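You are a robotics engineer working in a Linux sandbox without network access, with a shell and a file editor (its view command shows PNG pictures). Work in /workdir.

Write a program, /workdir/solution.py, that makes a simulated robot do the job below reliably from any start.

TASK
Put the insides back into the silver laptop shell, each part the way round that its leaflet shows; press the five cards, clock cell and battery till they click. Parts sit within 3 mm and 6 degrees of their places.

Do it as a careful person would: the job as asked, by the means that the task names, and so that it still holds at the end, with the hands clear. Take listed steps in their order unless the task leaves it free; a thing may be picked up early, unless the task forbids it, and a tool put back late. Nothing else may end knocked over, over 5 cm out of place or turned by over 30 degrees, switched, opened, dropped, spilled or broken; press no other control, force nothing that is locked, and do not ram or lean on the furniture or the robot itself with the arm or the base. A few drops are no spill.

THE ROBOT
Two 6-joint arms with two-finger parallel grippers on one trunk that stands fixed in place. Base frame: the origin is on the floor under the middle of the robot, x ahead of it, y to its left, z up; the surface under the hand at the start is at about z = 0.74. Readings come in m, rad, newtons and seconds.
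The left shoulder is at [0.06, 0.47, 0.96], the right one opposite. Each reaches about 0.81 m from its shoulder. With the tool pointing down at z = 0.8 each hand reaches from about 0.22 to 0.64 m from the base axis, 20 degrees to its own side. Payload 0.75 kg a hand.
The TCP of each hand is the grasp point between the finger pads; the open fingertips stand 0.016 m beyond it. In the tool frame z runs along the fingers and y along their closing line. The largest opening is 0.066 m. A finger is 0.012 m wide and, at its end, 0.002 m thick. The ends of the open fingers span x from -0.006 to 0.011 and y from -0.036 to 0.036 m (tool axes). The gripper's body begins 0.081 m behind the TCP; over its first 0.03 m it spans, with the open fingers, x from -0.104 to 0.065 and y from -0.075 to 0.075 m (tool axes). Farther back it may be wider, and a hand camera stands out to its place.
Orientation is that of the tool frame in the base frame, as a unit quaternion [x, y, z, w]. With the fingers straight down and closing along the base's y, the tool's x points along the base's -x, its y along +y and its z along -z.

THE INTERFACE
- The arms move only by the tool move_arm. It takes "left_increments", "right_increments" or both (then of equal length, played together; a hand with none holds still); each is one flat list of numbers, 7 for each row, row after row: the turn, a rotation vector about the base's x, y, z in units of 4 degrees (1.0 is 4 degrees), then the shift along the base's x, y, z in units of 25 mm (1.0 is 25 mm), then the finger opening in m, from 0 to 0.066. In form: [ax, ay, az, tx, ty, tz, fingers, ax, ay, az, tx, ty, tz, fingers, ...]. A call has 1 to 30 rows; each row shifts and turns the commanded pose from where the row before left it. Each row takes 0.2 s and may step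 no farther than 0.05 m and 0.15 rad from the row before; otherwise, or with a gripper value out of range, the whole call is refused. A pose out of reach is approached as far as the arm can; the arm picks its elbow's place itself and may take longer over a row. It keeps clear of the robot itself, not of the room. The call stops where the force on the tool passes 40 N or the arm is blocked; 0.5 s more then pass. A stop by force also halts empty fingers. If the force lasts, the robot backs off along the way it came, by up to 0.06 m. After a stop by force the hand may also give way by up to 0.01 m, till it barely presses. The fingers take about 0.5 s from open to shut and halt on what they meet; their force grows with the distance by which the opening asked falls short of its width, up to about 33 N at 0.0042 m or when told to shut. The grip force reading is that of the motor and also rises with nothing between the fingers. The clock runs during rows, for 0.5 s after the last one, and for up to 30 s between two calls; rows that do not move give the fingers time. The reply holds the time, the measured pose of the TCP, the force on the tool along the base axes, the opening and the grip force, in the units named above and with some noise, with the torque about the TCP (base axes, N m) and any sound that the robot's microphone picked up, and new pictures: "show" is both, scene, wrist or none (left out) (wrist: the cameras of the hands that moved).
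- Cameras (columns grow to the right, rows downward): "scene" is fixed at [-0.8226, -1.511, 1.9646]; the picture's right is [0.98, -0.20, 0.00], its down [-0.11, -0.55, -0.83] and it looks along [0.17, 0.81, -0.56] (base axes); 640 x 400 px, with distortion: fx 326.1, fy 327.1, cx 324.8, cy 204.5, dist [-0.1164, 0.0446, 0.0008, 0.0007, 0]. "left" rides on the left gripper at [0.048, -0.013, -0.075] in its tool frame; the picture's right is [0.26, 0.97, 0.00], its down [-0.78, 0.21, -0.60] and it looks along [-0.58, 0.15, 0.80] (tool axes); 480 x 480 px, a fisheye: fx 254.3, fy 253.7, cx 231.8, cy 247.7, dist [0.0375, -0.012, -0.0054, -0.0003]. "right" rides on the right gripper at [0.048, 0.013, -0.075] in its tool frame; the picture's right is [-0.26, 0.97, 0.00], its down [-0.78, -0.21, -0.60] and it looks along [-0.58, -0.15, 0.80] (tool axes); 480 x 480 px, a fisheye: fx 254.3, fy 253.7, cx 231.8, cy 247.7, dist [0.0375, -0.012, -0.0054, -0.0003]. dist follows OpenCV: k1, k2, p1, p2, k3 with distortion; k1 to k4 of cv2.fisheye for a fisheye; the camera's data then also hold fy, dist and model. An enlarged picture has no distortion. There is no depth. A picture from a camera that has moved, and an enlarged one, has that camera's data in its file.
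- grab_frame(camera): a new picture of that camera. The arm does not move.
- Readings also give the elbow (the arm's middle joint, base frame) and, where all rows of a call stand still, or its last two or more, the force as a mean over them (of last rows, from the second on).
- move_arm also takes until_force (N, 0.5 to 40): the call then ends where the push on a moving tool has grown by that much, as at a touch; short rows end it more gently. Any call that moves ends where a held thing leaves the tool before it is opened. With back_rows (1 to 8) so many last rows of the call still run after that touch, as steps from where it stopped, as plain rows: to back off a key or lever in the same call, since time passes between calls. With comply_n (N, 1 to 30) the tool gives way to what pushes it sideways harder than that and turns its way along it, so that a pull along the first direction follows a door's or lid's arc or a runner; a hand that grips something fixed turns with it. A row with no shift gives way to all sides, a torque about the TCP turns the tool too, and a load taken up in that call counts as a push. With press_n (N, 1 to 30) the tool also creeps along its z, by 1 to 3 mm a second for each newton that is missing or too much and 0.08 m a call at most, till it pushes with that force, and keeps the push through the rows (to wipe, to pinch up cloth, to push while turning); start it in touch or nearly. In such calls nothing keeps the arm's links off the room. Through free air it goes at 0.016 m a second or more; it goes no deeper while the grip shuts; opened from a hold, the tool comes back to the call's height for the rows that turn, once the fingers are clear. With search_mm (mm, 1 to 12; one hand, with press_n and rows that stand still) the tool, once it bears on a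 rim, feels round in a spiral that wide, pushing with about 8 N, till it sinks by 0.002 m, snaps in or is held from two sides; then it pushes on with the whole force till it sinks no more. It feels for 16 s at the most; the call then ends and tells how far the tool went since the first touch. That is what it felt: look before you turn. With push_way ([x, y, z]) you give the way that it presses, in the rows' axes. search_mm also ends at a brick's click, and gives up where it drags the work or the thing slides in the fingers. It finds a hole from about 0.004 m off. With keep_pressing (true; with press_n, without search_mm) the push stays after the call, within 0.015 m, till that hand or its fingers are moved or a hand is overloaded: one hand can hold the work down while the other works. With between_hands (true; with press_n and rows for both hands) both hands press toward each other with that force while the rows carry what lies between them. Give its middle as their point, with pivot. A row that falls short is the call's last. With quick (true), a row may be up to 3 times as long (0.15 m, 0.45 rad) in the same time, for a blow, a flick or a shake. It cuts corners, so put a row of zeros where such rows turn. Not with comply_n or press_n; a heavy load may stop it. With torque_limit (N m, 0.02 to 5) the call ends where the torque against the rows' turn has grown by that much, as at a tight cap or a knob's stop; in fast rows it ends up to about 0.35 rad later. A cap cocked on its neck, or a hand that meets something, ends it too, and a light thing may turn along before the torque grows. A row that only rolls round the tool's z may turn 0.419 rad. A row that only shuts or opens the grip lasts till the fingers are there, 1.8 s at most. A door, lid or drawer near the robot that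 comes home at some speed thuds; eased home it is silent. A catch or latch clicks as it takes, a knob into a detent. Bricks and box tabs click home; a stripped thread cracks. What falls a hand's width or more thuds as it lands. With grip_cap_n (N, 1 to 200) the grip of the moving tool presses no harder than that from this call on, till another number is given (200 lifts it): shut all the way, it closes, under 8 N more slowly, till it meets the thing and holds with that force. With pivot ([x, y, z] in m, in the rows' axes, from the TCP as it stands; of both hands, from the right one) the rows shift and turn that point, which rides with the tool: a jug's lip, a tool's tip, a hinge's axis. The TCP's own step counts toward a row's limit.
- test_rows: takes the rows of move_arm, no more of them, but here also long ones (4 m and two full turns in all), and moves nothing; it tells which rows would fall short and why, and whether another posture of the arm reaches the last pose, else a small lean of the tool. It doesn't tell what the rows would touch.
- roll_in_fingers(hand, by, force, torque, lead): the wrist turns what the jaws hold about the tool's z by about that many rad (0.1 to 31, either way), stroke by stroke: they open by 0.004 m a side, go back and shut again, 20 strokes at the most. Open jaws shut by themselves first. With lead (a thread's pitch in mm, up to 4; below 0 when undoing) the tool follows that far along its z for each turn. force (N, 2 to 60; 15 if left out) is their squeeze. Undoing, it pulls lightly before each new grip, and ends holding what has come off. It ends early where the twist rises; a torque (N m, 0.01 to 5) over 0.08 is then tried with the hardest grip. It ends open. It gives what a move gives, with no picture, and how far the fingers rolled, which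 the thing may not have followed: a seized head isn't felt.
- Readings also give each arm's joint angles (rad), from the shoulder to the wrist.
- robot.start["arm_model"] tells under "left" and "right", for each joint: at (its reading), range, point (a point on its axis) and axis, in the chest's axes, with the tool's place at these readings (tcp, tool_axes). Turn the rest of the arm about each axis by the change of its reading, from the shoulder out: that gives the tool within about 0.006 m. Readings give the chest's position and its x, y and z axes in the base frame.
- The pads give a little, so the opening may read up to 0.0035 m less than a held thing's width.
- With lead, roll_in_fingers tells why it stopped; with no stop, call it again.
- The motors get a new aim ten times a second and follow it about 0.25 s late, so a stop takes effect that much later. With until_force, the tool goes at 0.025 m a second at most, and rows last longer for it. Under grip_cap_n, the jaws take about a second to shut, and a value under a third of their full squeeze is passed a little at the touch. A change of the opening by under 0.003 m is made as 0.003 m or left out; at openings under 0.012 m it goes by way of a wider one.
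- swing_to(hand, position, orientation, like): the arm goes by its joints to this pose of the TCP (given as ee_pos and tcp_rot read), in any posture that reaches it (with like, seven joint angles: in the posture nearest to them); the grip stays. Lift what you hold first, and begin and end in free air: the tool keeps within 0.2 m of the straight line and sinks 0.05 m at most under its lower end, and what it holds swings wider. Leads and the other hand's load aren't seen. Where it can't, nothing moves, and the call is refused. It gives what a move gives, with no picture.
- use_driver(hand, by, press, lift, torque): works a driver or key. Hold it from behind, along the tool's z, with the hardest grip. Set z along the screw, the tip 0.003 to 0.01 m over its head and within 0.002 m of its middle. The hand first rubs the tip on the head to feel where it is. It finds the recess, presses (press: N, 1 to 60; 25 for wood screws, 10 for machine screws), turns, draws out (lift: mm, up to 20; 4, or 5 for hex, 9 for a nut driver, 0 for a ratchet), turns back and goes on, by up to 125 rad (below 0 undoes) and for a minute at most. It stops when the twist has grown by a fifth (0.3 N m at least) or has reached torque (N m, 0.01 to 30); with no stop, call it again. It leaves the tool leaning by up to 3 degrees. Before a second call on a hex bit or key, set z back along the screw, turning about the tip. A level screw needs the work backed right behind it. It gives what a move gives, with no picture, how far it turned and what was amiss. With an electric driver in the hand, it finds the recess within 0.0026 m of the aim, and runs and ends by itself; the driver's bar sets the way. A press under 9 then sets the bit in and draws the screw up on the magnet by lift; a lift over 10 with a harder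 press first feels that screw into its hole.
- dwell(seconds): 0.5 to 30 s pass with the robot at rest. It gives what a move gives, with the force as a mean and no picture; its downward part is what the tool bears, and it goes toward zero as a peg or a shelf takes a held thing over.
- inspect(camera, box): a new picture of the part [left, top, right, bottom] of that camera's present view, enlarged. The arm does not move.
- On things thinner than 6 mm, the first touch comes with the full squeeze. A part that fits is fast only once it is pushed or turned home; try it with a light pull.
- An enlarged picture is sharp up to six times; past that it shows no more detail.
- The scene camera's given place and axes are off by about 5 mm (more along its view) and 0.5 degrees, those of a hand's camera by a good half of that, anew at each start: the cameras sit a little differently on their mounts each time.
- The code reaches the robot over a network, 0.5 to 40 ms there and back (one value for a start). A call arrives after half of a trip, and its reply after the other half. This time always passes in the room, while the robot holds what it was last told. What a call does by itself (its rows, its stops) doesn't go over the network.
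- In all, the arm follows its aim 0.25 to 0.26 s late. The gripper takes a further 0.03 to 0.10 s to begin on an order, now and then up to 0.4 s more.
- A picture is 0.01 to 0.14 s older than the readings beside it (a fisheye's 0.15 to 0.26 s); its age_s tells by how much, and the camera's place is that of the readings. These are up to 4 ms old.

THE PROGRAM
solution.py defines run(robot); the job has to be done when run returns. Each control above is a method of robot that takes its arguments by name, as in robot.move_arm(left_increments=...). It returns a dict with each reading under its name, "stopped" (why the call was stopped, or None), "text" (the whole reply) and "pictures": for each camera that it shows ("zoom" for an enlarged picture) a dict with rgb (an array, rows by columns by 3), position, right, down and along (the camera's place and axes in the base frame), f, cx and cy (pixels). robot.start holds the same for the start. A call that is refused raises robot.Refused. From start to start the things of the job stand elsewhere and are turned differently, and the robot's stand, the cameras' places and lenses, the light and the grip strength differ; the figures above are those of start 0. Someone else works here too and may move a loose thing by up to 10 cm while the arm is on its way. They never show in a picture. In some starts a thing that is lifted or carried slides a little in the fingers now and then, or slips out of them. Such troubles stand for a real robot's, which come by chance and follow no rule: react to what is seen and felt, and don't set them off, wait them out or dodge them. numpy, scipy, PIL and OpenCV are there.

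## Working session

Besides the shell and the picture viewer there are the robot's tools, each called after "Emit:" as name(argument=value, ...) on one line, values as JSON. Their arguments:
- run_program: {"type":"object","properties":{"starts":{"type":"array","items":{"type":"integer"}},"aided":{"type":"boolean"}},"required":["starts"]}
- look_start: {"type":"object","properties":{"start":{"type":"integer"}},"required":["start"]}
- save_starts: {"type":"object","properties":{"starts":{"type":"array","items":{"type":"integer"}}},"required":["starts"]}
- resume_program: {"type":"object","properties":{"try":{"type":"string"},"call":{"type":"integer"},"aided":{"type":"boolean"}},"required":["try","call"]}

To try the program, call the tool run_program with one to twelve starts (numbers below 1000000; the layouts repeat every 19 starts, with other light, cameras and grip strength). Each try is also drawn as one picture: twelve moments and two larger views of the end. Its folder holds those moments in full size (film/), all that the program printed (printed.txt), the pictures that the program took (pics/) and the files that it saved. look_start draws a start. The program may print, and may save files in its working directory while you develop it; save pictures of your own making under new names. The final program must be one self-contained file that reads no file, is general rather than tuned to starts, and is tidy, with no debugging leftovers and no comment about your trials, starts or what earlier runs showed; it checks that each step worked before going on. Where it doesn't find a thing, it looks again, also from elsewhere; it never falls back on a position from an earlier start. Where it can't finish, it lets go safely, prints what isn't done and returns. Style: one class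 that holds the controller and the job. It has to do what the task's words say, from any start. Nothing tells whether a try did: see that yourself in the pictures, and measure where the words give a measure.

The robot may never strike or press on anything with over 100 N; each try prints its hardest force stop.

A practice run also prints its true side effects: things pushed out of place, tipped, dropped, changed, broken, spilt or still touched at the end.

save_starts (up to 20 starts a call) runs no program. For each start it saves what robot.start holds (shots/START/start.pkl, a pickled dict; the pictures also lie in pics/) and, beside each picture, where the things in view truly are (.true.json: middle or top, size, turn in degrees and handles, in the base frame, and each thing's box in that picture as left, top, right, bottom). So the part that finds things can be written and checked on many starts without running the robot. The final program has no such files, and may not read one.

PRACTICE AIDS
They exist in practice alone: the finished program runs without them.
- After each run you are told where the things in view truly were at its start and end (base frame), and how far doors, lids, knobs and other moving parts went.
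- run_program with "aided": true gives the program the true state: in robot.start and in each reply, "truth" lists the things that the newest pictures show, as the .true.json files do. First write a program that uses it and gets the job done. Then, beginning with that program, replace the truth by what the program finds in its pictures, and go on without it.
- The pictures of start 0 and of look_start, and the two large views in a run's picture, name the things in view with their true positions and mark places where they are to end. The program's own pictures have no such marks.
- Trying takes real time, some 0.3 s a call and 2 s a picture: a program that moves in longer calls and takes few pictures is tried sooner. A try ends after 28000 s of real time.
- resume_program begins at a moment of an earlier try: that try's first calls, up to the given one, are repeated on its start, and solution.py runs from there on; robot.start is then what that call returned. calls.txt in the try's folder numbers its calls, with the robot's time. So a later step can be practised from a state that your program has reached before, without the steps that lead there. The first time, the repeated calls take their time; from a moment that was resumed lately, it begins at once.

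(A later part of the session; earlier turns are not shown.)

```bash
cd /workdir; cat src/a_geom.py src/b_models.py
```

```text
from contextlib import suppress
from functools import cache
from itertools import pairwise, product
from types import SimpleNamespace

import cv2
import numpy as np
from numpy.lib.stride_tricks import sliding_window_view
from scipy.ndimage import gaussian_filter1d
from scipy.optimize import least_squares
from scipy.spatial.transform import Rotation

MM = 1e-3
DEG = np.pi / 180
UP = np.array([0., 0., 1.])


def turn(vector):
    return cv2.Rodrigues(np.asarray(vector, float))[0]


def turn_vector(matrix):
    return Rotation.from_matrix(matrix[:3, :3]).as_rotvec()


def pose(position=(0, 0, 0), rotation=None):
    matrix = np.eye(4)
    matrix[:3, 3] = position
    if rotation is not None:
        matrix[:3, :3] = rotation
    return matrix


def flat(x, y, z, yaw=0.):
    return pose((x, y, z), turn(UP * yaw))


def inverse(matrix):
    return pose(-matrix[:3, 3] @ matrix[:3, :3], matrix[:3, :3].T)


def apply(matrix, points):
    """Points moved by a pose, or by each of many poses."""
    origin = matrix[:3, 3] if matrix.ndim == 2 else matrix[..., None, :3, 3]
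    return np.asarray(points) @ np.swapaxes(matrix[..., :3, :3], -1, -2) + origin


def shifted(matrix, shift):
    return pose(matrix[:3, 3] + shift, matrix[:3, :3])


def nudged(matrix, step):
    """The pose moved by a shift and a turn about its own origin, both in the outer axes."""
    return pose(matrix[:3, 3] + step[:3], turn(step[3:]) @ matrix[:3, :3])


def difference(goal, start):
    return np.r_[goal[:3, 3] - start[:3, 3], turn_vector(goal[:3, :3] @ start[:3, :3].T)]


def yaw_of(matrix):
    return np.arctan2(matrix[1, 0] - matrix[0, 1], matrix[0, 0] + matrix[1, 1])


def wrap(angle):
    return (angle + np.pi) % (2 * np.pi) - np.pi


def norm(vector):
    return np.linalg.norm(vector, axis=-1)


def unit(vector):
    return vector / np.maximum(norm(vector), 1e-12)[..., None]


def tool_axes(heading, lean=0., roll=0.):
    """Tool rotation: fingers down, leaning toward `heading`, closing across it."""
    return turn(UP * heading) @ turn([0, -lean, 0]) @ turn([roll, 0, 0]) @ np.diag([-1., 1., -1.])


# Arm geometry. Joint angles are those of the right arm; the left arm's are mirrored on reading.
HANDS = ('left', 'right')
SHOULDER = {'left': np.array([.06, .47, .96]), 'right': np.array([.06, -.47, .96])}
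MIRROR = {'left': np.array([-1, 1, 1, -1, 1, -1]), 'right': np.ones(6)}
UPPER_ARM, CRANK, FOREARM, HAND = np.hypot(.3, .06), np.arctan2(.06, .3), .3, .1995
LOW = np.array([-1.9, -1.815, CRANK + .23, -2.5, .18, -3.054])
HIGH = np.array([1.9, 1.222, 3.107, 2.5, 2.199, 3.054])
FLANGE = np.array([[0., 0, 1], [0, 1, 0], [-1, 0, 0]])


def forward(hand, q):
    """Tool pose and Jacobian at the joint angles q."""
    waist = turn([0, 0, q[0]])
    elbow = SHOULDER[hand] + UPPER_ARM * waist @ [np.sin(q[1] + CRANK), 0, np.cos(q[1] + CRANK)]
    forearm = waist @ turn([0, q[1] + q[2] - np.pi / 2, 0])
    wrist = elbow + FOREARM * forearm[:, 0]
    palm = forearm @ turn([q[3], 0, 0]) @ turn([0, q[4], 0])
    tcp = wrist + HAND * palm[:, 0]
    axes = np.array([UP, waist[:, 1], waist[:, 1], forearm[:, 0], palm[:, 1], palm[:, 0]])
    points = np.array([SHOULDER[hand], SHOULDER[hand], elbow, wrist, wrist, wrist])
    jacobian = np.vstack([np.cross(axes, tcp - points).T, axes.T])
    return pose(tcp, palm @ turn([q[5], 0, 0]) @ FLANGE), jacobian


def backward(hand, tool, near=None):
    """Joint angles of one or many tool poses, with the wrist bent down (or as at `near`); NaN beyond reach."""
    x, y, z = np.moveaxis(tool[..., :3, 3] - HAND * tool[..., :3, 2] - SHOULDER[hand], -1, 0)
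    bend = (x * x + y * y + z * z - UPPER_ARM ** 2 - FOREARM ** 2) / (2 * UPPER_ARM * FOREARM)
    bend = np.arccos(np.where(np.abs(bend) <= 1, bend, np.nan))
    waist = np.arctan2(y, x)
    upper = np.arctan2(np.hypot(x, y), z) - np.arctan2(FOREARM * np.sin(bend), UPPER_ARM + FOREARM * np.cos(bend))
    along = np.stack([np.sin(upper + bend) * np.cos(waist), np.sin(upper + bend) * np.sin(waist), np.cos(upper + bend)], -1)
    across = np.stack([-np.sin(waist), np.cos(waist), 0 * waist], -1)
    rest = np.stack([along, across, np.cross(along, across)], -2) @ tool[..., :3, :3] @ FLANGE.T
    q = np.stack([waist, upper - CRANK, bend + CRANK, np.arctan2(rest[..., 1, 0], -rest[..., 2, 0]),
                  np.arccos(np.clip(rest[..., 0, 0], -1, 1)), np.arctan2(rest[..., 0, 1], rest[..., 0, 2])], -1)
    if near is not None and abs(wrap(q[3] - near[3])) > np.pi / 2 and q[4] + near[4] < .8:
        q[3:] = wrap(q[3] + np.pi), -q[4], wrap(q[5] + np.pi)
    return q


def leeway(q):
    """How far joint angles stay from their limits and from a stretched elbow or wrist; negative beyond."""
    return np.nan_to_num(np.minimum(q - LOW, HIGH - q).min(-1), nan=-1)


STIFFNESS = np.array([43., 265, 227, 78, 37, 10.4])


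def slack(hand, q):
    """Where the joints' aims lie from their angles: the sag, and half the width of the friction band."""
    tool, jacobian = forward(hand, q)
    lever = np.cross(tool[:3, 2], jacobian[3:].T)[:, 2]
    forearm = np.sin(q[1] + q[2])
    shoulder = 15 * np.sin(q[1] + CRANK) + 12 * forearm + 5 * lever[1]
    sag = -np.array([0, shoulder, 10 * forearm + 3 * lever[2], 0, 4 * lever[4], 0])
    return sag * 1e-3, np.array([3.8, 1.5 + .44 * abs(shoulder), 5, 1.5, 1, 4]) * 1e-3
# What the things look like: upright prisms, in mm, each in its own frame with z = 0 at its underside.
COLOURS = {
    'soot': (27, 27, 26), 'black': (58, 58, 57), 'grey': (127, 125, 123), 'silver': (159, 155, 148), 'steel': (162, 167, 169),
    'metal': (182, 181, 174), 'chrome': (211, 208, 203), 'white': (228, 227, 223), 'cream': (224, 220, 196),
    'brass': (160, 156, 132), 'tan': (125, 110, 95), 'gold': (175, 150, 85), 'yellow': (232, 193, 62), 'copper': (165, 101, 60), 'red': (152, 78, 75),
    'rose': (161, 71, 92), 'pink': (209, 154, 161), 'green': (68, 115, 76), 'blue': (70, 101, 142), 'mat': (82, 115, 142)}


def prism(points, low, high, colour):
    return [SimpleNamespace(outline=np.array(points, float) * MM, low=low * MM, high=high * MM, colour=colour)]


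def box(x, y, length, width, low, high, colour, radius=0):
    angles = (np.arange(4)[:, None] + ([.1, .5, .9] if radius else [.5])).ravel() * np.pi / 2
    rays = np.c_[np.cos(angles), np.sin(angles)]
    return prism((x, y) + np.sign(rays) * (length / 2 - radius, width / 2 - radius) + rays * radius, low, high, colour)


def oval(x, y, length, width, low, high, colour):
    angles = np.arange(24) * np.pi / 12
    return prism(np.c_[x + np.cos(angles) * length / 2, y + np.sin(angles) * width / 2], low, high, colour)


def disc(x, y, diameter, low, high, colour):
    return oval(x, y, diameter, diameter, low, high, colour)


def bar(start, end, width, low, high, colour):
    along = unit(np.subtract(end, start, dtype=float)) * width / 2
    across = np.array([-along[1], along[0]])
    return prism([start - across, end - across, end + across, start + across], low, high, colour)


def pocket(x, y, length, width, arm, thick, low, high, colour):
    """Four corner brackets round an opening."""
    return join(box(x + i * (length + thick - arm) / 2, y + j * (width + thick) / 2, arm + thick, thick, low, high, colour)
                + box(x + i * (length + thick) / 2, y + j * (width - arm) / 2, thick, arm, low, high, colour)
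                for i in SIDES for j in SIDES)


def join(groups):
    return [solid for group in groups for solid in group]


SIDES = (-1, 1)
SHAPES = {
    'shell': (
        box(0, 0, 370, 245, 1, 4, 'silver')
        + box(0, 121.3, 370, 2.4, 4, 15.5, 'steel') + box(-183.8, 0, 2.4, 245, 4, 15.5, 'steel')
        + box(-28, -121.3, 314, 2.4, 4, 15.5, 'steel') + box(165, -121.3, 40, 2.4, 4, 15.5, 'steel')
        + box(183.8, 94.7, 2.4, 55.6, 4, 15.5, 'steel')
        + join(disc(x, y, 8, 4, 7.8, 'black') + disc(x, y, 4.8, 7.8, 7.8, 'gold') for x, y in (
            (-88, 58.8), (-30, 31.8), (43, 58.8), (27, 21.8), (-40.1, -35.2), (27, -66.2), (-40.1, -88.2), (-88, -110.2)))
        + join(disc(x, y, 8, 4, 7.8, 'black') + disc(x, y, 3.4, 7.8, 13, 'gold') for x, y in ((-88, -8.2), (43, -110.2)))
        + join(disc(-105, y, 3.5, 4, 14.7, 'gold') for y in (54.8, 8.8))
        + join(box(i * 162.5, 96.1, 36.8, 38.6, 4, 9.8, 'black') + pocket(i * 122, 96, 25.2, 39.2, 6, 2.1, 4, 9.4, 'black')
               + join(disc(i * 151, 96.1 + j * 12, 3.3, 9.8, 15.5, 'gold') for j in SIDES) for i in SIDES)
        + pocket(0, 94.8, 205.4, 45.3, 10, 2.1, 4, 12.3, 'black') + box(50, 70.1, 25.3, 3.7, 4, 11.8, 'black')
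        + pocket(-143, -66.2, 71.2, 101.2, 10, 2.3, 4, 9.5, 'black') + box(-143, -12.5, 40, 5.8, 4, 10.8, 'black')
        + pocket(92, -92.1, 61.2, 43.2, 6, 2.2, 4, 8.3, 'black')
        + pocket(164, -92.1, 27.2, 43.2, 6, 2.2, 4, 8.3, 'black')
        + pocket(136.6, -108.2, 13.3, 17.3, 3.2, 2, 4, 8.7, 'black')
        + join(box(118.1, 1.9 + j * 64.8, 123.4, 2.3, 4, 11.2, 'black') + box(63, 1.9 + j * 64.8, 14, 2.3, 11.2, 17.5, 'black')
               + box(63, 1.9 + j * 62.5, 14, 7, 17.5, 19, 'metal') for j in SIDES)
        + box(54.2, 1.9, 4.4, 43.7, 4, 13.6, 'black')),
    'board': (
        box(0, -.1, 145, 183, 0, 1.8, 'blue') + box(0, 0, 26, 26, 1.8, 16, 'soot')
        + join(disc(x, y, 9.1, 1.8, 1.8, 'copper') + disc(x, y, 4.6, 1.8, 1.8, 'blue') for x, y in ((-65.5, 17.2), (65.5, -85)))
        + box(-35.5, 57.4, 42.2, 42.2, 1.8, 5.1, 'rose') + pocket(-35.5, 57.4, 36.2, 36.2, 5.2, 2.2, 5.1, 7.2, 'rose')
        + join(disc(-35.5, 57.4 + j * 27, 8, 1.8, 8.2, 'grey') + disc(-35.5, 57.4 + j * 27, 2.8, 8.2, 15, 'grey') for j in SIDES)
        + join(box(x, y, length - 5, width - 5, 1.8, 5.1, 'black') + pocket(x, y, length + .8, width + .8, 3.9, 2.3, 1.8, 7.9, 'cream')
               + box(x - length / 2 - 2.6, y, 4.4, width - 9, 1.8, 5.6, 'white') for x, y, length, width in (
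                   (6.7, 57.4, 22, 42), (49.8, 47.5, 30, 68), (49.8, -40.8, 30, 68), (-41.5, -16.8, 30, 27), (-41.5, -63, 26, 22)))
        + disc(2.7, -63, 25.3, 1.8, 4.5, 'cream') + box(2.7, -63, 3.8, 11.8, 4.5, 4.5, 'gold')
        + join(disc(2.7 + i * 8.3, -63 + j * 8.3, 2.4, 4.5, 7.5, 'cream') for i in SIDES for j in SIDES)
        + join(box(x, y, 6.8, 6.8, 1.8, 5.1, 'grey') for x, y in ((-65.5, 63.5), (-65.5, 51.5), (-65.5, 39.5), (-47.5, 17.3)))),
    'chip': (
        box(0, 0, 34.8, 34.8, 0, 1.4, 'green') + box(0, 0, 12.5, 11, 1.4, 1.6, 'grey') + box(-1, 14, 16, 5, 1.4, 1.4, 'black')
        + box(-4, -15.2, 3, 3, 1.4, 1.4, 'white') + prism([(-16.7, 16.7), (-16.7, 14.2), (-14.2, 16.7)], 1.4, 1.4, 'gold')),
    'memory': (
        box(0, 0, 30, 68, 0, 1.4, 'green') + box(-13.3, 0, 3, 63, 1.4, 1.4, 'gold')
        + join(box(3, j * y, 13.8, 12, 1.4, 2.8, 'black') for y in (8, 24) for j in SIDES) + box(4, 0, 9.1, 34.2, 2.8, 2.8, 'white')),
    'storage': (
        box(0, 0, 22, 42, 0, 1.4, 'black') + box(-9.3, 0, 3, 37, 1.4, 1.4, 'gold')
        + box(2, 0, 14, 36, 1.4, 3, 'black') + box(2, 0, 10.1, 33.1, 3, 3, 'white')),
    'modem': (
        box(0, 0, 26, 22, 0, 1.4, 'red') + box(-11.3, 0, 3, 17, 1.4, 1.4, 'gold')
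        + box(2, 0, 18, 16, 1.4, 3, 'black') + box(2, 0, 14.1, 13.2, 3, 3, 'white')),
    'radio': (
        box(0, 0, 30, 27, 0, 1.4, 'green') + box(-13.3, 0, 3, 22, 1.4, 1.4, 'gold') + box(2, 0, 21.8, 20.8, 1.4, 3, 'chrome')),
    'cell': disc(0, 0, 20, 0, 3.2, 'metal'),
    'blower': (
        box(0, 0, 60, 60, 0, 10, 'black', 5) + disc(-2, 0, 17.3, 10, 10, 'white') + box(-27, 0, 5, 50.4, 10, 10, 'yellow')),
    'reader': (
        box(0, 0, 60, 42, 0, 1.4, 'green') + box(0, -4, 53.8, 32.8, 1.4, 8, 'chrome') + box(12, 16.8, 22, 4.8, 1.4, 4.4, 'cream')
        + join(box(x, -4, 4.8, 13.8, 8, 8, 'black') for x in (-16, 0, 16))),
    'port': (
        box(0, 0, 26, 42, 0, 1.4, 'green') + box(-9, 0, 4, 16, 1.4, 4.2, 'cream')
        + join(box(5, j * 10, 15, 14, 1.4, 8, 'chrome') for j in SIDES)),
    'jack': box(0, 0, 12, 16, 0, 14.4, 'yellow', 1) + box(0, -5, 9, 3.9, 15, 15, 'black'),
    'speaker': box(0, 0, 24, 38, 0, 11.4, 'black', 3.3) + box(0, 0, 9.1, 19.1, 12.3, 12.3, 'chrome', 4.4),
    'hinge': (
        box(0, 0, 34, 38, 0, 2, 'brass', 3) + join(disc(-10, j * 12, 5, 2, 2, 'black') for j in SIDES)
        + box(1.5, 0, 15, 7.8, 9, 9, 'tan') + box(3, 0, 3.8, 11.8, 2, 12.6, 'brass') + box(12, 0, 5.3, 11.3, 6, 51.9, 'steel')),
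    'caddy': (
        box(0, 0, 70, 100, 0, 9, 'black') + box(0, -2, 69, 95.2, 9.4, 9.4, 'chrome') + box(0, 48, 36, 3.2, 9, 9, 'gold')
        + disc(0, 31, 15.7, 9.4, 9.4, 'grey') + disc(0, 31, 12.8, 9.4, 9.4, 'chrome') + box(0, -12, 56, 58, 9.4, 9.4, 'white')),
    'drive': (
        box(1.3, 0, 126, 125.5, 0, 13, 'steel') + box(-63, 0, 2.8, 128, 0, 13.5, 'black') + box(3.4, 0, 62, 46, 13, 13, 'white')),
    'upright caddy': box(-.3, 0, 8.8, 100, 0, 70, 'black') + box(4.4, -2, .6, 95.2, .5, 69.5, 'chrome'),
    'upright drive': box(0, 0, 13, 125.5, 0, 126, 'steel') + box(0, 0, 13.5, 128, 126, 128.7, 'black'),
    'battery': (
        box(0, 0, 204, 44.3, 0, 16, 'black', 4) + box(-24.2, 0, 84.3, 28.2, 18, 18, 'white') + box(50.8, -18, 26, 5.2, 18, 18, 'yellow')),
    'pipe': (
        box(-59, -1, 15, 60, 0, 11.5, 'copper') + box(56, 0, 28, 28, 7.5, 10.5, 'copper') + box(56, 0, 13.7, 66, 10.5, 11.8, 'steel')
        + join(disc(56, j * 27, 4.4, 11.8, 11.8, 'black') for j in SIDES)
        + join(bar(start, end, 7.7, 11.5, 14.2, 'copper') for start, end in pairwise(
            ((-59, -30.4), (-59, 20.8), (-51, 28), (-.6, 28), (9.1, 21.3), (23.1, 4.1), (34, 0), (69, 0))))),
}
FINGER = MM * np.array([(5, .2, 0), (-5, .2, 0), (5, 2, 0), (-5, 2, 0), (-40, 9, -95), (-40, 46, -95), (23, 9, -95), (23, 46, -95)])


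def fingers(tip, gap, margin=0.):
    """The corners of both fingers."""
    grown = (FINGER[:, None] + margin * np.array([(1, 1, 1), (1, -1, 1), (-1, -1, 1), (-1, 1, 1)])).reshape(-1, 3)
    return [apply(tip, (grown + (0, gap / 2, 0)) * (1, side, 1)) for side in SIDES]


def finger_skin():
    """Points on the surface of one finger, close together at its end."""
    rings = []
    for depth in (0, 2, 5, 9, 14, 20, 28, 38, 50, 62, 80):
        across = np.linspace(-5 - .37 * depth, 5 + .19 * depth + 4 * (depth > 40), 7)
        inner, outer = .2 + .1 * depth, 2 + .45 * depth
        rings += [(x, y, -depth) for x in across for y in (inner, outer)] + [(x, (inner + outer) / 2, -depth) for x in across[[0, -1]]]
    return MM * np.array(rings)


SKIN = finger_skin()
BODY = MM * np.array([(x, y, z) for x in np.linspace(-107, 62, 7) for y in np.linspace(-75, 75, 5) for z in (-97, -127)])


def gripper(gap):
    return np.vstack([(SKIN + (0, gap / 2, 0)) * (1, side, 1) for side in SIDES] + [BODY])


def clearance(points, things, most=.012):
    """The least distance, up to `most`, from each set of points to the things."""
    flat_points = points.reshape(-1, 3)
    least = np.full(len(flat_points), most)
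    for thing in things:
        hull = apply(thing.pose, corners(thing.solids))
        near = np.flatnonzero(np.all((flat_points < hull.max(0) + most) & (flat_points > hull.min(0) - (most, most, 1)), 1))
        local = apply(inverse(thing.pose), flat_points[near])
        for solid in thing.solids if len(near) else []:
            close = np.all((local[:, :2] > solid.outline.min(0) - most) & (local[:, :2] < solid.outline.max(0) + most), 1)
            close &= local[:, 2] < solid.high + most
            normals = unit(np.roll(solid.outline, -1, 0) - solid.outline) @ [[0, -1], [1, 0]]
            aside = (local[close, :2] @ normals.T - (solid.outline * normals).sum(1)).max(1)
            least[near[close]] = np.minimum(least[near[close]], np.maximum(aside, local[close, 2] - solid.high))
    return least.reshape(points.shape[:-1]).min(-1)


# The leaflet's steps: each part, what it sits on, and its place there (x, y, z in mm, turn in degrees).
STEPS = (
    ('blower', 'shell', -128, 31.8, 4, 0), ('jack', 'shell', 136.6, -108.2, 4, 0), ('board', 'shell', -22.5, -25.3, 7.8, 0),
    ('chip', 'board', -35.5, 57.4, 5.6, 0), ('pipe', 'board', -91.5, 57.4, -2, 0),
    ('memory', 'board', 49.8, 47.5, 5.1, 0), ('memory', 'board', 49.8, -40.8, 5.1, 0), ('cell', 'board', 2.7, -63, 4.5, 0),
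    ('modem', 'board', -41.5, -63, 5.1, 0), ('radio', 'board', -41.5, -16.8, 5.1, 0), ('storage', 'board', 6.7, 57.4, 5.1, 0),
    ('port', 'shell', 164, -92.1, 4, 0), ('reader', 'shell', 92, -92.1, 4, 0),
    ('caddy', 'shell', -143, -66.2, 4, 0), ('drive', 'shell', 120.7, 1.9, 4, 180),
    ('speaker', 'shell', -122, 96, 4, 0), ('speaker', 'shell', 122, 96, 4, 0), ('battery', 'shell', 0, 94.8, 4, 0),
    ('hinge', 'shell', -161, 96.1, 9.8, 180), ('hinge', 'shell', 161, 96.1, 9.8, 0))
CARDS = ('memory', 'storage', 'modem', 'radio')
THIN = (*CARDS, 'chip', 'cell')
CLICKING = (*CARDS, 'cell', 'battery')
UNDER = {**dict.fromkeys(THIN, ['board']), 'pipe': ['blower', 'chip']}
EQUAL_TURNS = {'speaker': (0, 180), 'cell': range(0, 360, 15)}
PEDESTAL = .0135

# The two hinges differ only in the mottling of their plates: this is the right one's less the left one's, along one side, 2 mm a cell.
MOTTLING = np.array([[int(digit) - 4 for digit in row] for row in (
    '344344346434445', '223344357643456', '654465324653335', '555564113653213', '235455125564334')])

# Where to pinch each part: x, y, the closing line's direction, the width there, the fingertips' height, and a cost.
PINCHES = {
    'blower': [(0, y, 0, 60, 3, abs(y) / 20) for y in (-10, 0, 10)] + [(x, 0, 90, 60, 3, abs(x) / 20) for x in (-10, 0, 10)],
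    'jack': [(0, 0, 0, 12, 6.5, 0), (0, 0, 90, 16, 6.5, .2)],
    'board': [(0, 0, 0, 26, 5, 0), (0, 0, 90, 26, 5, 0)],
    'chip': [(0, 0, 0, 34.8, -.3, 0), (0, 0, 90, 34.8, -.3, .2)],
    'pipe': [(-20, 28, 90, 7.7, 9.5, .2), (-10, 28, 90, 7.7, 9.5, 0), (16, 12.7, 39, 7.7, 9.5, .3)],
    'memory': [(0, y, 0, 30, -.3, abs(y) / 20) for y in (-12, 0, 12)],
    'storage': [(0, 0, 0, 22, -.3, .6), (0, 0, 90, 42, -.3, 0)],
    'modem': [(0, 0, 0, 26, -.3, .6), (0, 0, 90, 22, -.3, 0)],
    'radio': [(0, 0, 0, 30, -.3, .6), (0, 0, 90, 27, -.3, 0)],
    'cell': [(0, 0, direction, 20, .3, 0) for direction in range(0, 180, 30)],
    'port': [(5, 0, 90, 34, 2.5, 0), (5, -10, 0, 15, 4.6, .8), (5, 10, 0, 15, 4.6, .8)],
    'reader': [(0, -4, 0, 53.8, 2.5, .2), (-8, -4, 90, 32.8, 2.5, 0)],
    'speaker': [(0, 0, 0, 24, 4, 0), (0, 0, 90, 38, 6, .1), (0, 0, 0, 24, 6, .2)],
    'battery': [(x, 0, 90, 44, z, abs(x) / 20 + (z < 7)) for x in (-20, -10, 0, 10, 20) for z in (2, 9.5)],
    'hinge': [(12, 0, 0, 6, 25, 0), (12, 0, 90, 12, 25, .2)],
    'upright caddy': [(0, 0, 0, 9.4, 48, 0)],
    'upright drive': [(0, 0, 0, 13, 104, 0)],
}
TOWING = {'battery': [(x, 0, 90, 44, 9.5, .5) for x in (-90, -70, -45, 45, 70, 90)]}

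# The squeeze in N, the height of what guides a part into its place, and how far above its place it may be let go.
HANDLING = {kind: SimpleNamespace(squeeze=squeeze, rim=rim * MM, drop=drop * MM) for kinds, squeeze, rim, drop in (
    (CARDS, 6, 2.8, 1.6), (['chip'], 6, 1.8, 1.2), (['cell'], 6, 3, 1.3), (['blower'], 20, 10.7, 0), (['board'], 200, 5.2, 0),
    (['pipe'], 20, 6, 0), (['jack', 'port', 'reader'], 15, 4.7, 0), (['speaker', 'hinge'], 15, 5.7, 0),
    (['battery'], 200, 8.3, 4.5), (['upright caddy'], 200, 5.5, 0), (['upright drive'], 200, 7.2, 0)) for kind in kinds}


def footprint(solids, spacing=.008):
    """Points all over the underside of a shape's hull."""
    hull = cv2.convexHull(np.float32(corners(solids)[:, :2]))
    rim = [np.linspace(a, b, int(norm(b - a) / spacing * 2) + 1, endpoint=False) for a, b in pairwise([*hull[:, 0], hull[0, 0]])]
    inner = [(x, y) for x in np.arange(-.12, .12, spacing) for y in np.arange(-.12, .12, spacing)
             if cv2.pointPolygonTest(hull, (x, y), False) > 0]
    return np.pad(np.vstack([*rim, inner]), ((0, 0), (0, 1)))


def ways(kind, tips, widths, costs):
    """Grips in a part's own frame: fingertip poses, widths, costs and the points of the just opened gripper."""
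    points = [apply(tip, gripper(width + 3 * MM)) + UP * HANDLING[kind].drop for tip, width in zip(tips, widths)]
    return SimpleNamespace(tips=np.array(tips), widths=np.array(widths), costs=np.array(costs), points=np.array(points))


@cache
def grips(kind, rough=False):
    """All ways to pinch a part; rough ones may be askew to its sides or, to tow it, far off its middle."""
    found, pinches, askew = [], PINCHES[kind] + TOWING.get(kind, []) * rough, (-30, -15, 0, 15, 30) if rough else (0,)
    pad = MM * np.array([(x, 0, -depth) for x in np.linspace(-5, 5, 21) for depth in np.arange(0, 3, .5)])
    for (x, y, direction, width, height, cost), skew, side, lean in product(pinches, askew, SIDES, (*range(-30, 43, 6), 45, 48)):
        top = max(solid.high for solid in SHAPES[kind] if cv2.pointPolygonTest(np.float32(solid.outline), (x * MM, y * MM), True) > -.004)
        axes = tool_axes((direction + skew + 90 * side) * DEG, lean * DEG)
        points = pad @ axes.T
        z = height * MM - points[:, 2].min()
        middle = points[points[:, 2] + z < top].mean(0)
        width = width / np.cos(skew * DEG) + 14 * abs(np.tan(skew * DEG))
        found.append((pose((x * MM - middle[0], y * MM - middle[1], z), axes), width * MM, cost + (lean / 50) ** 2 + abs(skew) / 10))
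    room = clearance(ways(kind, *zip(*found)).points, [SimpleNamespace(solids=SHAPES[kind], pose=np.eye(4))])
    return ways(kind, *zip(*(way for way, free in zip(found, room) if free > .3 * MM and way[1] < .062)))


# The caddy and the drive are wider than the fingers open. Each is pushed till its foot, its +x end, meets the shell, is tipped up
# there, taken by its faces, set on its foot at a slant some way short of its place, lowered, and nudged home.
PLATES = {'caddy': MM * np.array([70, 100, 9.4]), 'drive': MM * np.array([128.7, 127, 13.2])}
SHORT = {'caddy': .0065, 'drive': .026}
SLANT = 45 * DEG
GYRATION = .6


def tipped(kind, angle):
    """A plate tipped up about the lower edge of its foot."""
    foot = flat(PLATES[kind][0] / 2, 0, 0)
    return foot @ pose(rotation=turn([0, angle, 0])) @ inverse(foot)


def upright(kind):
    """The frame of a plate's upright shape in its own."""
    return pose(PLATES[kind] * (.5, 0, .5), turn([0, -np.pi / 2, 0]))


def halves(kind, side):
    """Half a plate's length and width when it is pushed toward one of its four sides, and the opening to push it with."""
    length, width = PLATES[kind][side % 2] / 2, PLATES[kind][1 - side % 2] / 2
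    return length, width, np.minimum(2 * width - .018, .066)


@cache
def pushers(kind, heights):
    """Poses of fingertips that push along x on a plate's edge at x = 0, some mm above its underside, and their costs."""
    tips, costs = [], []
    for height, heading, lean in product(heights, (0, np.pi), range(-24, 49, 12)):
        axes = tool_axes(heading, lean * DEG)
        points = np.linspace(FINGER[[0, 1]], FINGER[[6, 4]], 200).reshape(-1, 3) @ axes.T
        z = height * MM - points[:, 2].min()
        tips.append(pose((-points[points[:, 2] + z < PLATES[kind][2], 0].max(), 0, z), axes))
        costs.append(((lean * np.cos(heading) - 12) / 30) ** 2 + (height - heights[0]) / 2)
    return np.array(tips), np.array(costs)


def lever_point(kind, angle, height):
    """Where a point on a plate's rear end gets to when the plate is tipped up with its foot against a stop."""
    length, _, thickness = PLATES[kind]
    return apply(tipped(kind, angle), (-length / 2, 0, height)) - (thickness * np.sin(angle), 0, 0)


@cache
def levers(kind, step):
    """Ways for the open fingers to tip a plate up by the pad of one of them, the tool rolling along for part of the way."""
    paths, costs = [], []
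    for side, lean, follow in product(SIDES, (0, 15, 30, -15), (50, 40, 30)):
        paths.append([])
        for angle in np.radians(np.arange(0, 91, step)):
            axes = turn([0, min(angle, follow * DEG) - 14 * DEG, 0]) @ tool_axes(side * np.pi / 2, lean * DEG)
            point = lever_point(kind, angle, .003 + .005 * abs(np.sin(lean * DEG)))
            paths[-1].append(pose(point - side * axes[:, 1] * .033, axes))
        costs.append(abs(lean) / 20 + (50 - follow) / 10)
    return np.array(paths), np.array(costs)


def twist(starts, ends):
    """The steady motion between places (x + i y, yaw) in the plane: the way in the mover's own axes, and the turn."""
    angle = wrap((ends - starts)[..., 1].real)
    return (ends - starts)[..., 0] * np.exp(-1j * (starts[..., 1] + angle / 2)) / np.sinc(angle / 2 / np.pi), angle


def glide(start, way, angle, shares):
    """The positions and headings, as complex numbers, at shares of a steady motion."""
    way, angle = way[..., None] * shares, angle[..., None] * shares
    return start[0] + way * np.exp(1j * (start[1] + angle / 2)) * np.sinc(angle / 2 / np.pi), np.exp(1j * (start[1] + angle))


def level_poses(positions, headings, z):
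    matrices = np.tile(flat(0, 0, z), (len(positions), 1, 1))
    for column, values in ((0, headings), (1, 1j * headings), (3, positions)):
        matrices[:, 0, column], matrices[:, 1, column] = values.real, values.imag
    return matrices


def thrust(kind, way, angle):
    """How to push a plate through steady motions: toward which side, where across it, and how near that comes to slipping."""
    side = np.rint(np.angle(way) / np.pi * 2).astype(int) % 4
    way = way / 1j ** side + 1e-9
    length, width, gap = halves(kind, side)
    across = -(GYRATION * (length ** 2 + width ** 2) * angle + length * way.imag) / way.real
    play = width - gap / 2 - .007
    return side, np.clip(across, -play, play), np.maximum(np.abs(way.imag / way.real) / .5, np.abs(across) / (width - .012))
```

```bash
cd /workdir; cat src/c_vision.py
```

```text
# Seeing. A view is an undistorted picture with its camera's pose; its fourth channel tells what is not hidden.

def project(view, points):
    local = apply(inverse(view.camera), points)
    return local[..., :2] / np.maximum(local[..., 2:], 1e-4) * view.focal + view.centre


def sample(image, pixels):
    pixels = np.clip(pixels, -9, 9999).astype(np.float32)
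    return cv2.remap(image, pixels[..., 0], pixels[..., 1], cv2.INTER_LINEAR)


def tones(rgb):
    return np.log(np.asarray(rgb, np.float32) + 14)


def level(solid, z):
    return np.c_[solid.outline, np.full(len(solid.outline), z)]


def corners(solids):
    return np.vstack([level(solid, z) for solid in solids for z in (solid.low, solid.high)])


def daylight(image, before):
    """How far the tones of the mat lie from its own colour; `before` where too little of it shows."""
    red, green, blue = np.moveaxis(image[::3, ::3, :3], 2, 0)
    mat = (blue - red > .25) & (green - red > .12) & (green > 4.3)
    return np.median(image[::3, ::3, :3][mat], 0) - tones(COLOURS['mat']) if mat.mean() > .15 else before


def make_view(picture, camera, light):
    image = np.dstack([tones(picture['rgb']), np.ones(picture['rgb'].shape[:2], np.float32)])
    return SimpleNamespace(image=image, camera=camera, focal=picture['f'], centre=np.array([picture['cx'], picture['cy']]),
                           light=daylight(image, light))


def hide(view, bodies):
    """The view with convex bodies, given by their corners, marked as hiding what lies behind them."""
    mask = np.ones(view.image.shape[:2], np.uint8)
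    for body in bodies:
        depth = apply(inverse(view.camera), body)[:, 2:] - .015
        ahead = depth[:, 0] > 0
        if ahead.any():
            cuts = body[ahead, None] + (body[~ahead] - body[ahead, None]) * depth[ahead, None] / (depth[ahead, None] - depth[~ahead])
            outline = project(view, np.vstack([body[ahead], cuts.reshape(-1, 3)]))
            cv2.fillConvexPoly(mask, cv2.convexHull(np.int32(np.clip(outline, -3e4, 3e4))), 0)
    image = view.image.copy()
    image[..., 3] *= mask
    return SimpleNamespace(**{**vars(view), 'image': image})


def cast(eye, points):
    """Where the rays from the eye through the points meet the plane z = 0."""
    return eye[:2] + (points[..., :2] - eye[:2]) * eye[2] / np.maximum(eye[2] - points[..., 2:], 1e-3)


def paint(solids, eye, origin, size, step):
    """The face seen at each cell of the plane z = 0: 2 i + 1 on top of solid i, 2 i + 2 on its side, else 0."""
    faces = np.zeros(np.ceil(size[::-1] / step).astype(int) + 1, np.int16)
    levels = sorted({z for solid in solids for z in (solid.low, solid.high)})

    def fill(points, face):
        outline = np.rint((cast(eye, points) - origin) / step * 8).astype(np.int32)
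        cv2.fillConvexPoly(faces, cv2.convexHull(outline), face, shift=3)

    for below, above in zip(levels[:1] + levels, levels):
        for index, solid in enumerate(solids):
            if solid.low <= below < above <= solid.high:
                fill(np.vstack([level(solid, below), level(solid, above)]), 2 * index + 2)
        for index, solid in enumerate(solids):
            if solid.high == above:
                fill(level(solid, above), 2 * index + 1)
    return faces


def edges(solids):
    """Start, end and solid of all level edges, and whether each is an upper one."""
    rings = [(index, level(solid, z), z == solid.high) for index, solid in enumerate(solids) for z in dict.fromkeys((solid.high, solid.low))]
    return (np.vstack([ring for _, ring, _ in rings]), np.vstack([np.roll(ring, -1, 0) for _, ring, _ in rings]),
            np.concatenate([[index] * len(ring) for index, ring, _ in rings]),
            np.concatenate([[upper] * len(ring) for _, ring, upper in rings]))


PROFILE = 4


def match_edges(solids, place, view, step, reach):
    """For points on the visible edges: how well the picture agrees at each shift across the edge, in steps."""
    start, end, owner, upper = edges(solids)
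    length = norm(end - start)
    ends = np.cumsum(length)
    at = np.arange(step, ends[-1], np.clip(ends[-1] / 1200, 2 * step, 7 * step))
    edge = np.searchsorted(ends, at)
    share = 1 - (ends[edge] - at) / length[edge]
    points = start[edge] + (end - start)[edge] * share[:, None]
    normals = np.cross(unit(end - start), UP)[edge]
    eye = apply(inverse(place), view.camera[:3, 3])
    keep = sample(view.image[..., 3], project(view, apply(place, points))[None])[0] > .99
    keep &= (upper[edge] | (((eye - points) * normals).sum(1) > 0)) & (norm(eye - points) < 2.5 * (eye[2] - points[:, 2]))
    if keep.sum() < 8:
        return None
    edge, share, points, normals = edge[keep], share[keep], points[keep], normals[keep]
    spots = cast(eye, points)
    origin = spots.min(0) - (PROFILE + 3) * step
    faces = paint(solids, eye, origin, np.ptp(spots, axis=0) + (2 * PROFILE + 6) * step, step / 3)
    fine = np.arange(-3 * PROFILE - 3, 3 * PROFILE + 4)
    cells = np.rint((spots - origin)[:, None] * 3 / step + fine[:, None] * normals[:, None, :2]).astype(int)
    faces = faces[cells[..., 1], cells[..., 0]]
    keep = (faces[:, 3 * PROFILE + 1] - 1) // 2 == owner[edge]
    if keep.sum() < 8:
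        return None
    edge, share, points, normals, spots, faces = (values[keep] for values in (edge, share, points, normals, spots, faces))

    pixel = np.median(norm(eye - points)) / view.focal
    image = cv2.GaussianBlur(view.image, (0, 0), max(.5, .7 * step / pixel))
    shifts = np.arange(-reach - PROFILE, reach + PROFILE + 1)
    line = np.c_[spots, np.zeros(len(spots))][:, None] + shifts[:, None] * normals[:, None] * step
    real = np.mean([sample(image, project(view, apply(place, line + np.cross(normals, UP)[:, None] * step * side)))
                    for side in (-1, 0, 1)], 0)
    palette = tones([(0, 0, 0)] + [np.multiply(COLOURS[solid.colour], shade) for solid in solids for shade in (1, .45)])
    drawn = palette[faces]
    tops = faces[:, 3:-3:3] % 2 == 1
    drawn += np.median((real[:, reach:-reach, :3] - drawn[:, 3:-3:3])[tops], 0) if tops.any() else 0
    mirrors = np.array([False] + [solid.colour == 'metal' for solid in solids for _ in SIDES])[faces]
    sheen = palette[faces] + (np.median(real[:, :reach + 2, :3].mean(2), 1)[:, None] - palette[faces].mean(2))[..., None]
    drawn = np.where(mirrors[..., None], sheen, drawn)
    drawn = np.where(((faces == 0) | mirrors & (faces % 2 == 0))[..., None], real[:, -3:, :3].mean(1)[:, None], drawn)
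    drawn = gaussian_filter1d(drawn, 2.6, axis=1)[:, 3:-3:3]

    taper = np.hanning(2 * PROFILE + 2)[1:-1]
    expected = np.diff(drawn, axis=1)
    found = sliding_window_view(np.diff(real[..., :3], axis=1), 2 * PROFILE, axis=1)
    contrast = np.einsum('ntc,ntc,t->n', expected, expected, taper)[:, None]
    energy = np.einsum('nkct,nkct,t->nk', found, found, taper)
    scores = np.einsum('ntc,nkct,t->nk', expected, found, taper) / np.sqrt((contrast + 1e-6) * (energy + .03 * contrast + 4e-4))
    clear = sliding_window_view(real[..., 3], 2 * PROFILE + 1, axis=1)[..., 1:-1].min(2) > .95
    keep = clear[:, reach] & (contrast[:, 0] > np.where(mirrors.any(1), .003, .012))
    depth = eye[2] - points[:, 2:]
    pull = (normals + UP * ((points - eye) * normals).sum(1)[:, None] / depth) * eye[2] / depth / step
    return SimpleNamespace(scores=(scores * clear)[keep], rows=np.c_[pull, np.cross(points, pull)][keep], owner=owner[edge][keep],
                           edge=edge[keep], share=share[keep], points=points[keep]) if keep.sum() >= 8 else None


def pick_peaks(scores, expected, spread):
    """The best shift near the expected one in each row of scores, and its score."""
    reach, rows = scores.shape[1] // 2, np.arange(len(scores))
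    before, middle, after = scores[:, :-2], scores[:, 1:-1], scores[:, 2:]
    shifts = np.arange(1 - reach, reach) + np.clip((after - before) / np.maximum(4 * middle - 2 * before - 2 * after, 1e-6), -.5, .5)
    peaks = np.where((middle >= before) & (middle > after), np.maximum(middle, 0), 0)
    best = np.argmax(peaks ** 3 / (1 + ((shifts - expected[:, None]) / spread) ** 2), 1)
    return shifts[rows, best], peaks[rows, best]


def best_slide(scores, rows, doubt):
    """The shift and turn in the plane, out of a lattice of them, that brings the most edges into agreement."""
    reach = scores.shape[1] // 2
    span = np.minimum(reach / np.maximum(np.percentile(np.abs(rows), 90, axis=0), 1e-9), 2.5 * doubt)
    lattice = np.mgrid[-1:1:13j, -1:1:13j, 0:1, 0:1, 0:1, -1:1:9j].reshape(6, -1).T * span
    shifts = np.clip(np.rint(lattice @ rows.T).astype(int), -reach - 1, reach + 1)
    gains = np.pad(np.maximum(scores, 0) ** 3, ((0, 0), (1, 1)))
    return lattice[np.argmax(gains[np.arange(len(rows)), shifts + reach + 1].sum(1) - np.square(lattice / doubt).sum(1) / 2)]


def fit(solids, guess, views, doubt, error=4 * MM):
    """Fits a shape's pose to its edges in the views. `doubt` is the guess's spread along and about its own axes."""
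    finest = max(.2 * MM, min(1.25 * apply(inverse(guess), view.camera[:3, 3])[2] / view.focal for view in views))
    coarsest = max(error / 8, finest)
    steps = np.geomspace(coarsest, finest, int(np.log(coarsest / finest) / np.log(2.2) + 1.9))
    place, prior = guess, np.diag(1 / np.square(doubt))
    for stage, step in enumerate([coarsest, *steps[1:], finest]):
        matches = [match for view in views for match in [match_edges(solids, place, view, step, 6 if stage else 10)] if match]
        if not matches:
            return SimpleNamespace(pose=guess, quality=0, count=0, information=np.zeros((6, 6)))
        scores, rows, owner = (np.concatenate([getattr(match, key) for match in matches]) for key in ('scores', 'rows', 'owner'))
        back = difference(inverse(place) @ guess, np.eye(4))
        change = np.zeros(6) if stage else best_slide(scores, rows, np.array(doubt))
        for spread in (3, 3, 2, 2, 1.5, 1, .8, .8):
            shifts, peaks = pick_peaks(scores, rows @ change, spread)
            weights = np.clip(2 * peaks - .7, 0, 1) / (1 + ((shifts - rows @ change) / spread) ** 2) ** 2 / (2 + len(rows) / 100)
            information = rows.T * weights @ rows
            change = np.linalg.solve(information + prior, rows.T * weights @ shifts + prior @ back)
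        place = place @ nudged(np.eye(4), change)
    agrees = (peaks > .55) & (np.abs(shifts - rows @ change) < 1.8)
    weights = 1 / np.sqrt(np.bincount(owner)[owner] + 4)
    return SimpleNamespace(pose=place, quality=agrees @ weights / weights.sum(), count=agrees.sum(), information=information)


def refit(solids, guess, views, doubt, error=4 * MM):
    """A fit that, as long as it comes out poor, is begun anew from beside the guess."""
    best = fit(solids, guess, views, doubt, error)
    score = 1.2 * best.quality * best.count
    for x, y in ((1, 0), (-1, 0), (0, 1), (0, -1)):
        if best.quality < .75:
            again = fit(solids, guess @ flat(.7 * error * x, .7 * error * y, 0), views, doubt, error / 2)
            if again.quality * again.count > score:
                best, score = again, again.quality * again.count
    return best


def doubts(kind, shift, height, tilt, yaw):
    """The spread of a guess. The round cell shows no turn, and a plate on edge shows little of its height and tilt."""
    if 'upright' in kind:
        shift, height, tilt = shift + .002, height / 5, tilt / 5
    return [shift, shift, height, tilt, tilt, .001 if kind == 'cell' else yaw]


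def handedness(view, place):
    """How much more a hinge looks like the right one than like the left one, in standard deviations."""
    x, y = MM * np.array(np.meshgrid(np.arange(-15, 16), np.arange(-17, 18)))
    image = hide(view, [apply(place, corners([solid])) for solid in SHAPES['hinge'][1:]]).image
    image = cv2.GaussianBlur(image, (0, 0), .4 * MM * view.focal / norm(view.camera[:3, 3] - place[:3, 3]))
    image = sample(image, project(view, apply(place, np.dstack([x, y, 0 * x + .002]))))
    seen = cv2.erode(np.float32(image[..., 3] > .99), np.ones((3, 3)))
    fine, coarse = (cv2.GaussianBlur(image[..., 1] * seen, (0, 0), size) / (cv2.GaussianBlur(seen, (0, 0), size) + 1e-6)
                    for size in (.7, 2.5))
    pattern = np.vstack([-MOTTLING[::-1, ::-1], np.zeros((7, 15)), MOTTLING]) * seen[1::2, 1::2]
    return (np.tanh((fine - coarse) / .015)[1::2, 1::2] * pattern).sum() / (np.linalg.norm(pattern) + 1e-6)


SHINY = ('silver', 'steel', 'metal', 'chrome', 'brass', 'black', 'soot')
HUES = np.float32([[1 / 3, 1, 0], [1 / 3, -1, -1], [1 / 3, 0, 1]])


def survey(view, centre, half, step):
    """The view on a level square round a point: how much each cell is like each colour, the light taken from the mat."""
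    line = np.arange(-half, half, step)
    image = cv2.GaussianBlur(view.image, (0, 0), max(.3, .4 * step * view.focal / norm(view.camera[:3, 3] - centre)))
    image = sample(image, project(view, centre + np.dstack([*np.meshgrid(line, line), np.zeros((len(line), len(line)))])))
    seen = image[..., 3] > .99
    features = (image[..., :3] - view.light) @ HUES
    likeness = {}
    for name, colour in COLOURS.items():
        hue = tones(colour) @ HUES
        apart = (features - hue) / np.float32([.3 if name in SHINY else .22, *(.06 + .12 * norm(hue[1:])) * np.array([1, 1.3])])
        likeness[name] = seen / (1 + np.square(apart).sum(2) / 5) ** 2
    likeness[''] = np.maximum(likeness['mat'], likeness['pink'])
    return SimpleNamespace(likeness=likeness, seen=seen, origin=centre - (half, half, 0), step=step)


@cache
def stencils(kind, step):
    """For each turn of a shape and each of its colours: plus where the colour should be, minus round about."""
    solids = SHAPES[kind]
    radius = norm(corners(solids)[:, :2]).max()
    cells = 2 * int(radius / step + 4.5) + 1
    middle = (4 * cells - 1) / 2
    faces = paint(solids, UP * 99, np.full(2, -middle * step / 4), np.full(2, cells * step), step / 4)[:4 * cells, :4 * cells]
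    names = np.array([''] + [solid.colour for solid in solids for _ in SIDES])[faces]
    around = cv2.dilate(np.uint8(faces > 0), np.ones((25, 25))) > 0
    areas = {name: around & (names == name) for name in sorted(set(names.flat)) if (names == name).sum() > 16 * 14}
    shares = np.sqrt([area.sum() for area in areas.values()])
    weights = np.dstack([area / area.sum() - .7 * (around & ~area) / (around & ~area).sum() for area in areas.values()])
    weights = 16 * weights.astype(np.float32)
    yaws = np.linspace(0, 360, 4 * int(radius / step * .7 + 1), endpoint=False) if kind != 'cell' else [0.]
    turned = [cv2.warpAffine(weights, cv2.getRotationMatrix2D((middle, middle), -yaw, 1), weights.shape[:2]) for yaw in yaws]
    turned = [cv2.split(cv2.resize(stencil, (cells, cells), interpolation=cv2.INTER_AREA)) for stencil in turned]
    return list(areas), shares / shares.sum(), np.radians(yaws), turned


def search(kind, plan, count=2):
    """The places in a survey that look most like a kind of thing, as (score, x, y, yaw)."""
    radius = norm(corners(SHAPES[kind])[:, :2]).max()
    shrink = max(1, int(np.sqrt(radius * .7 * MM) / 2.2 / plan.step + .5))
    step = plan.step * shrink
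    names, shares, yaws, turned = stencils(kind, round(step, 5))
    size = len(plan.likeness['']) // shrink
    layers = [np.pad(cv2.resize(plan.likeness[name][:size * shrink, :size * shrink], (size, size), interpolation=cv2.INTER_AREA),
                     len(turned[0][0]) // 2) for name in names]
    scores = np.array([sum(share * np.log(.08 + np.maximum(cv2.matchTemplate(layer, stencil, cv2.TM_CCORR), 0))
                           for layer, stencil, share in zip(layers, stencil_set, shares)) for stencil_set in turned])
    best, found = np.exp(scores.max(0)), []
    for _ in range(count):
        row, column = np.unravel_index(best.argmax(), best.shape)
        found.append((best[row, column], *(plan.origin[:2] + np.array([column, row]) * step + (step - plan.step) / 2),
                      yaws[scores[:, row, column].argmax()]))
        cv2.circle(best, (int(column), int(row)), int(radius / step * .7), -1, -1)
    return found
```

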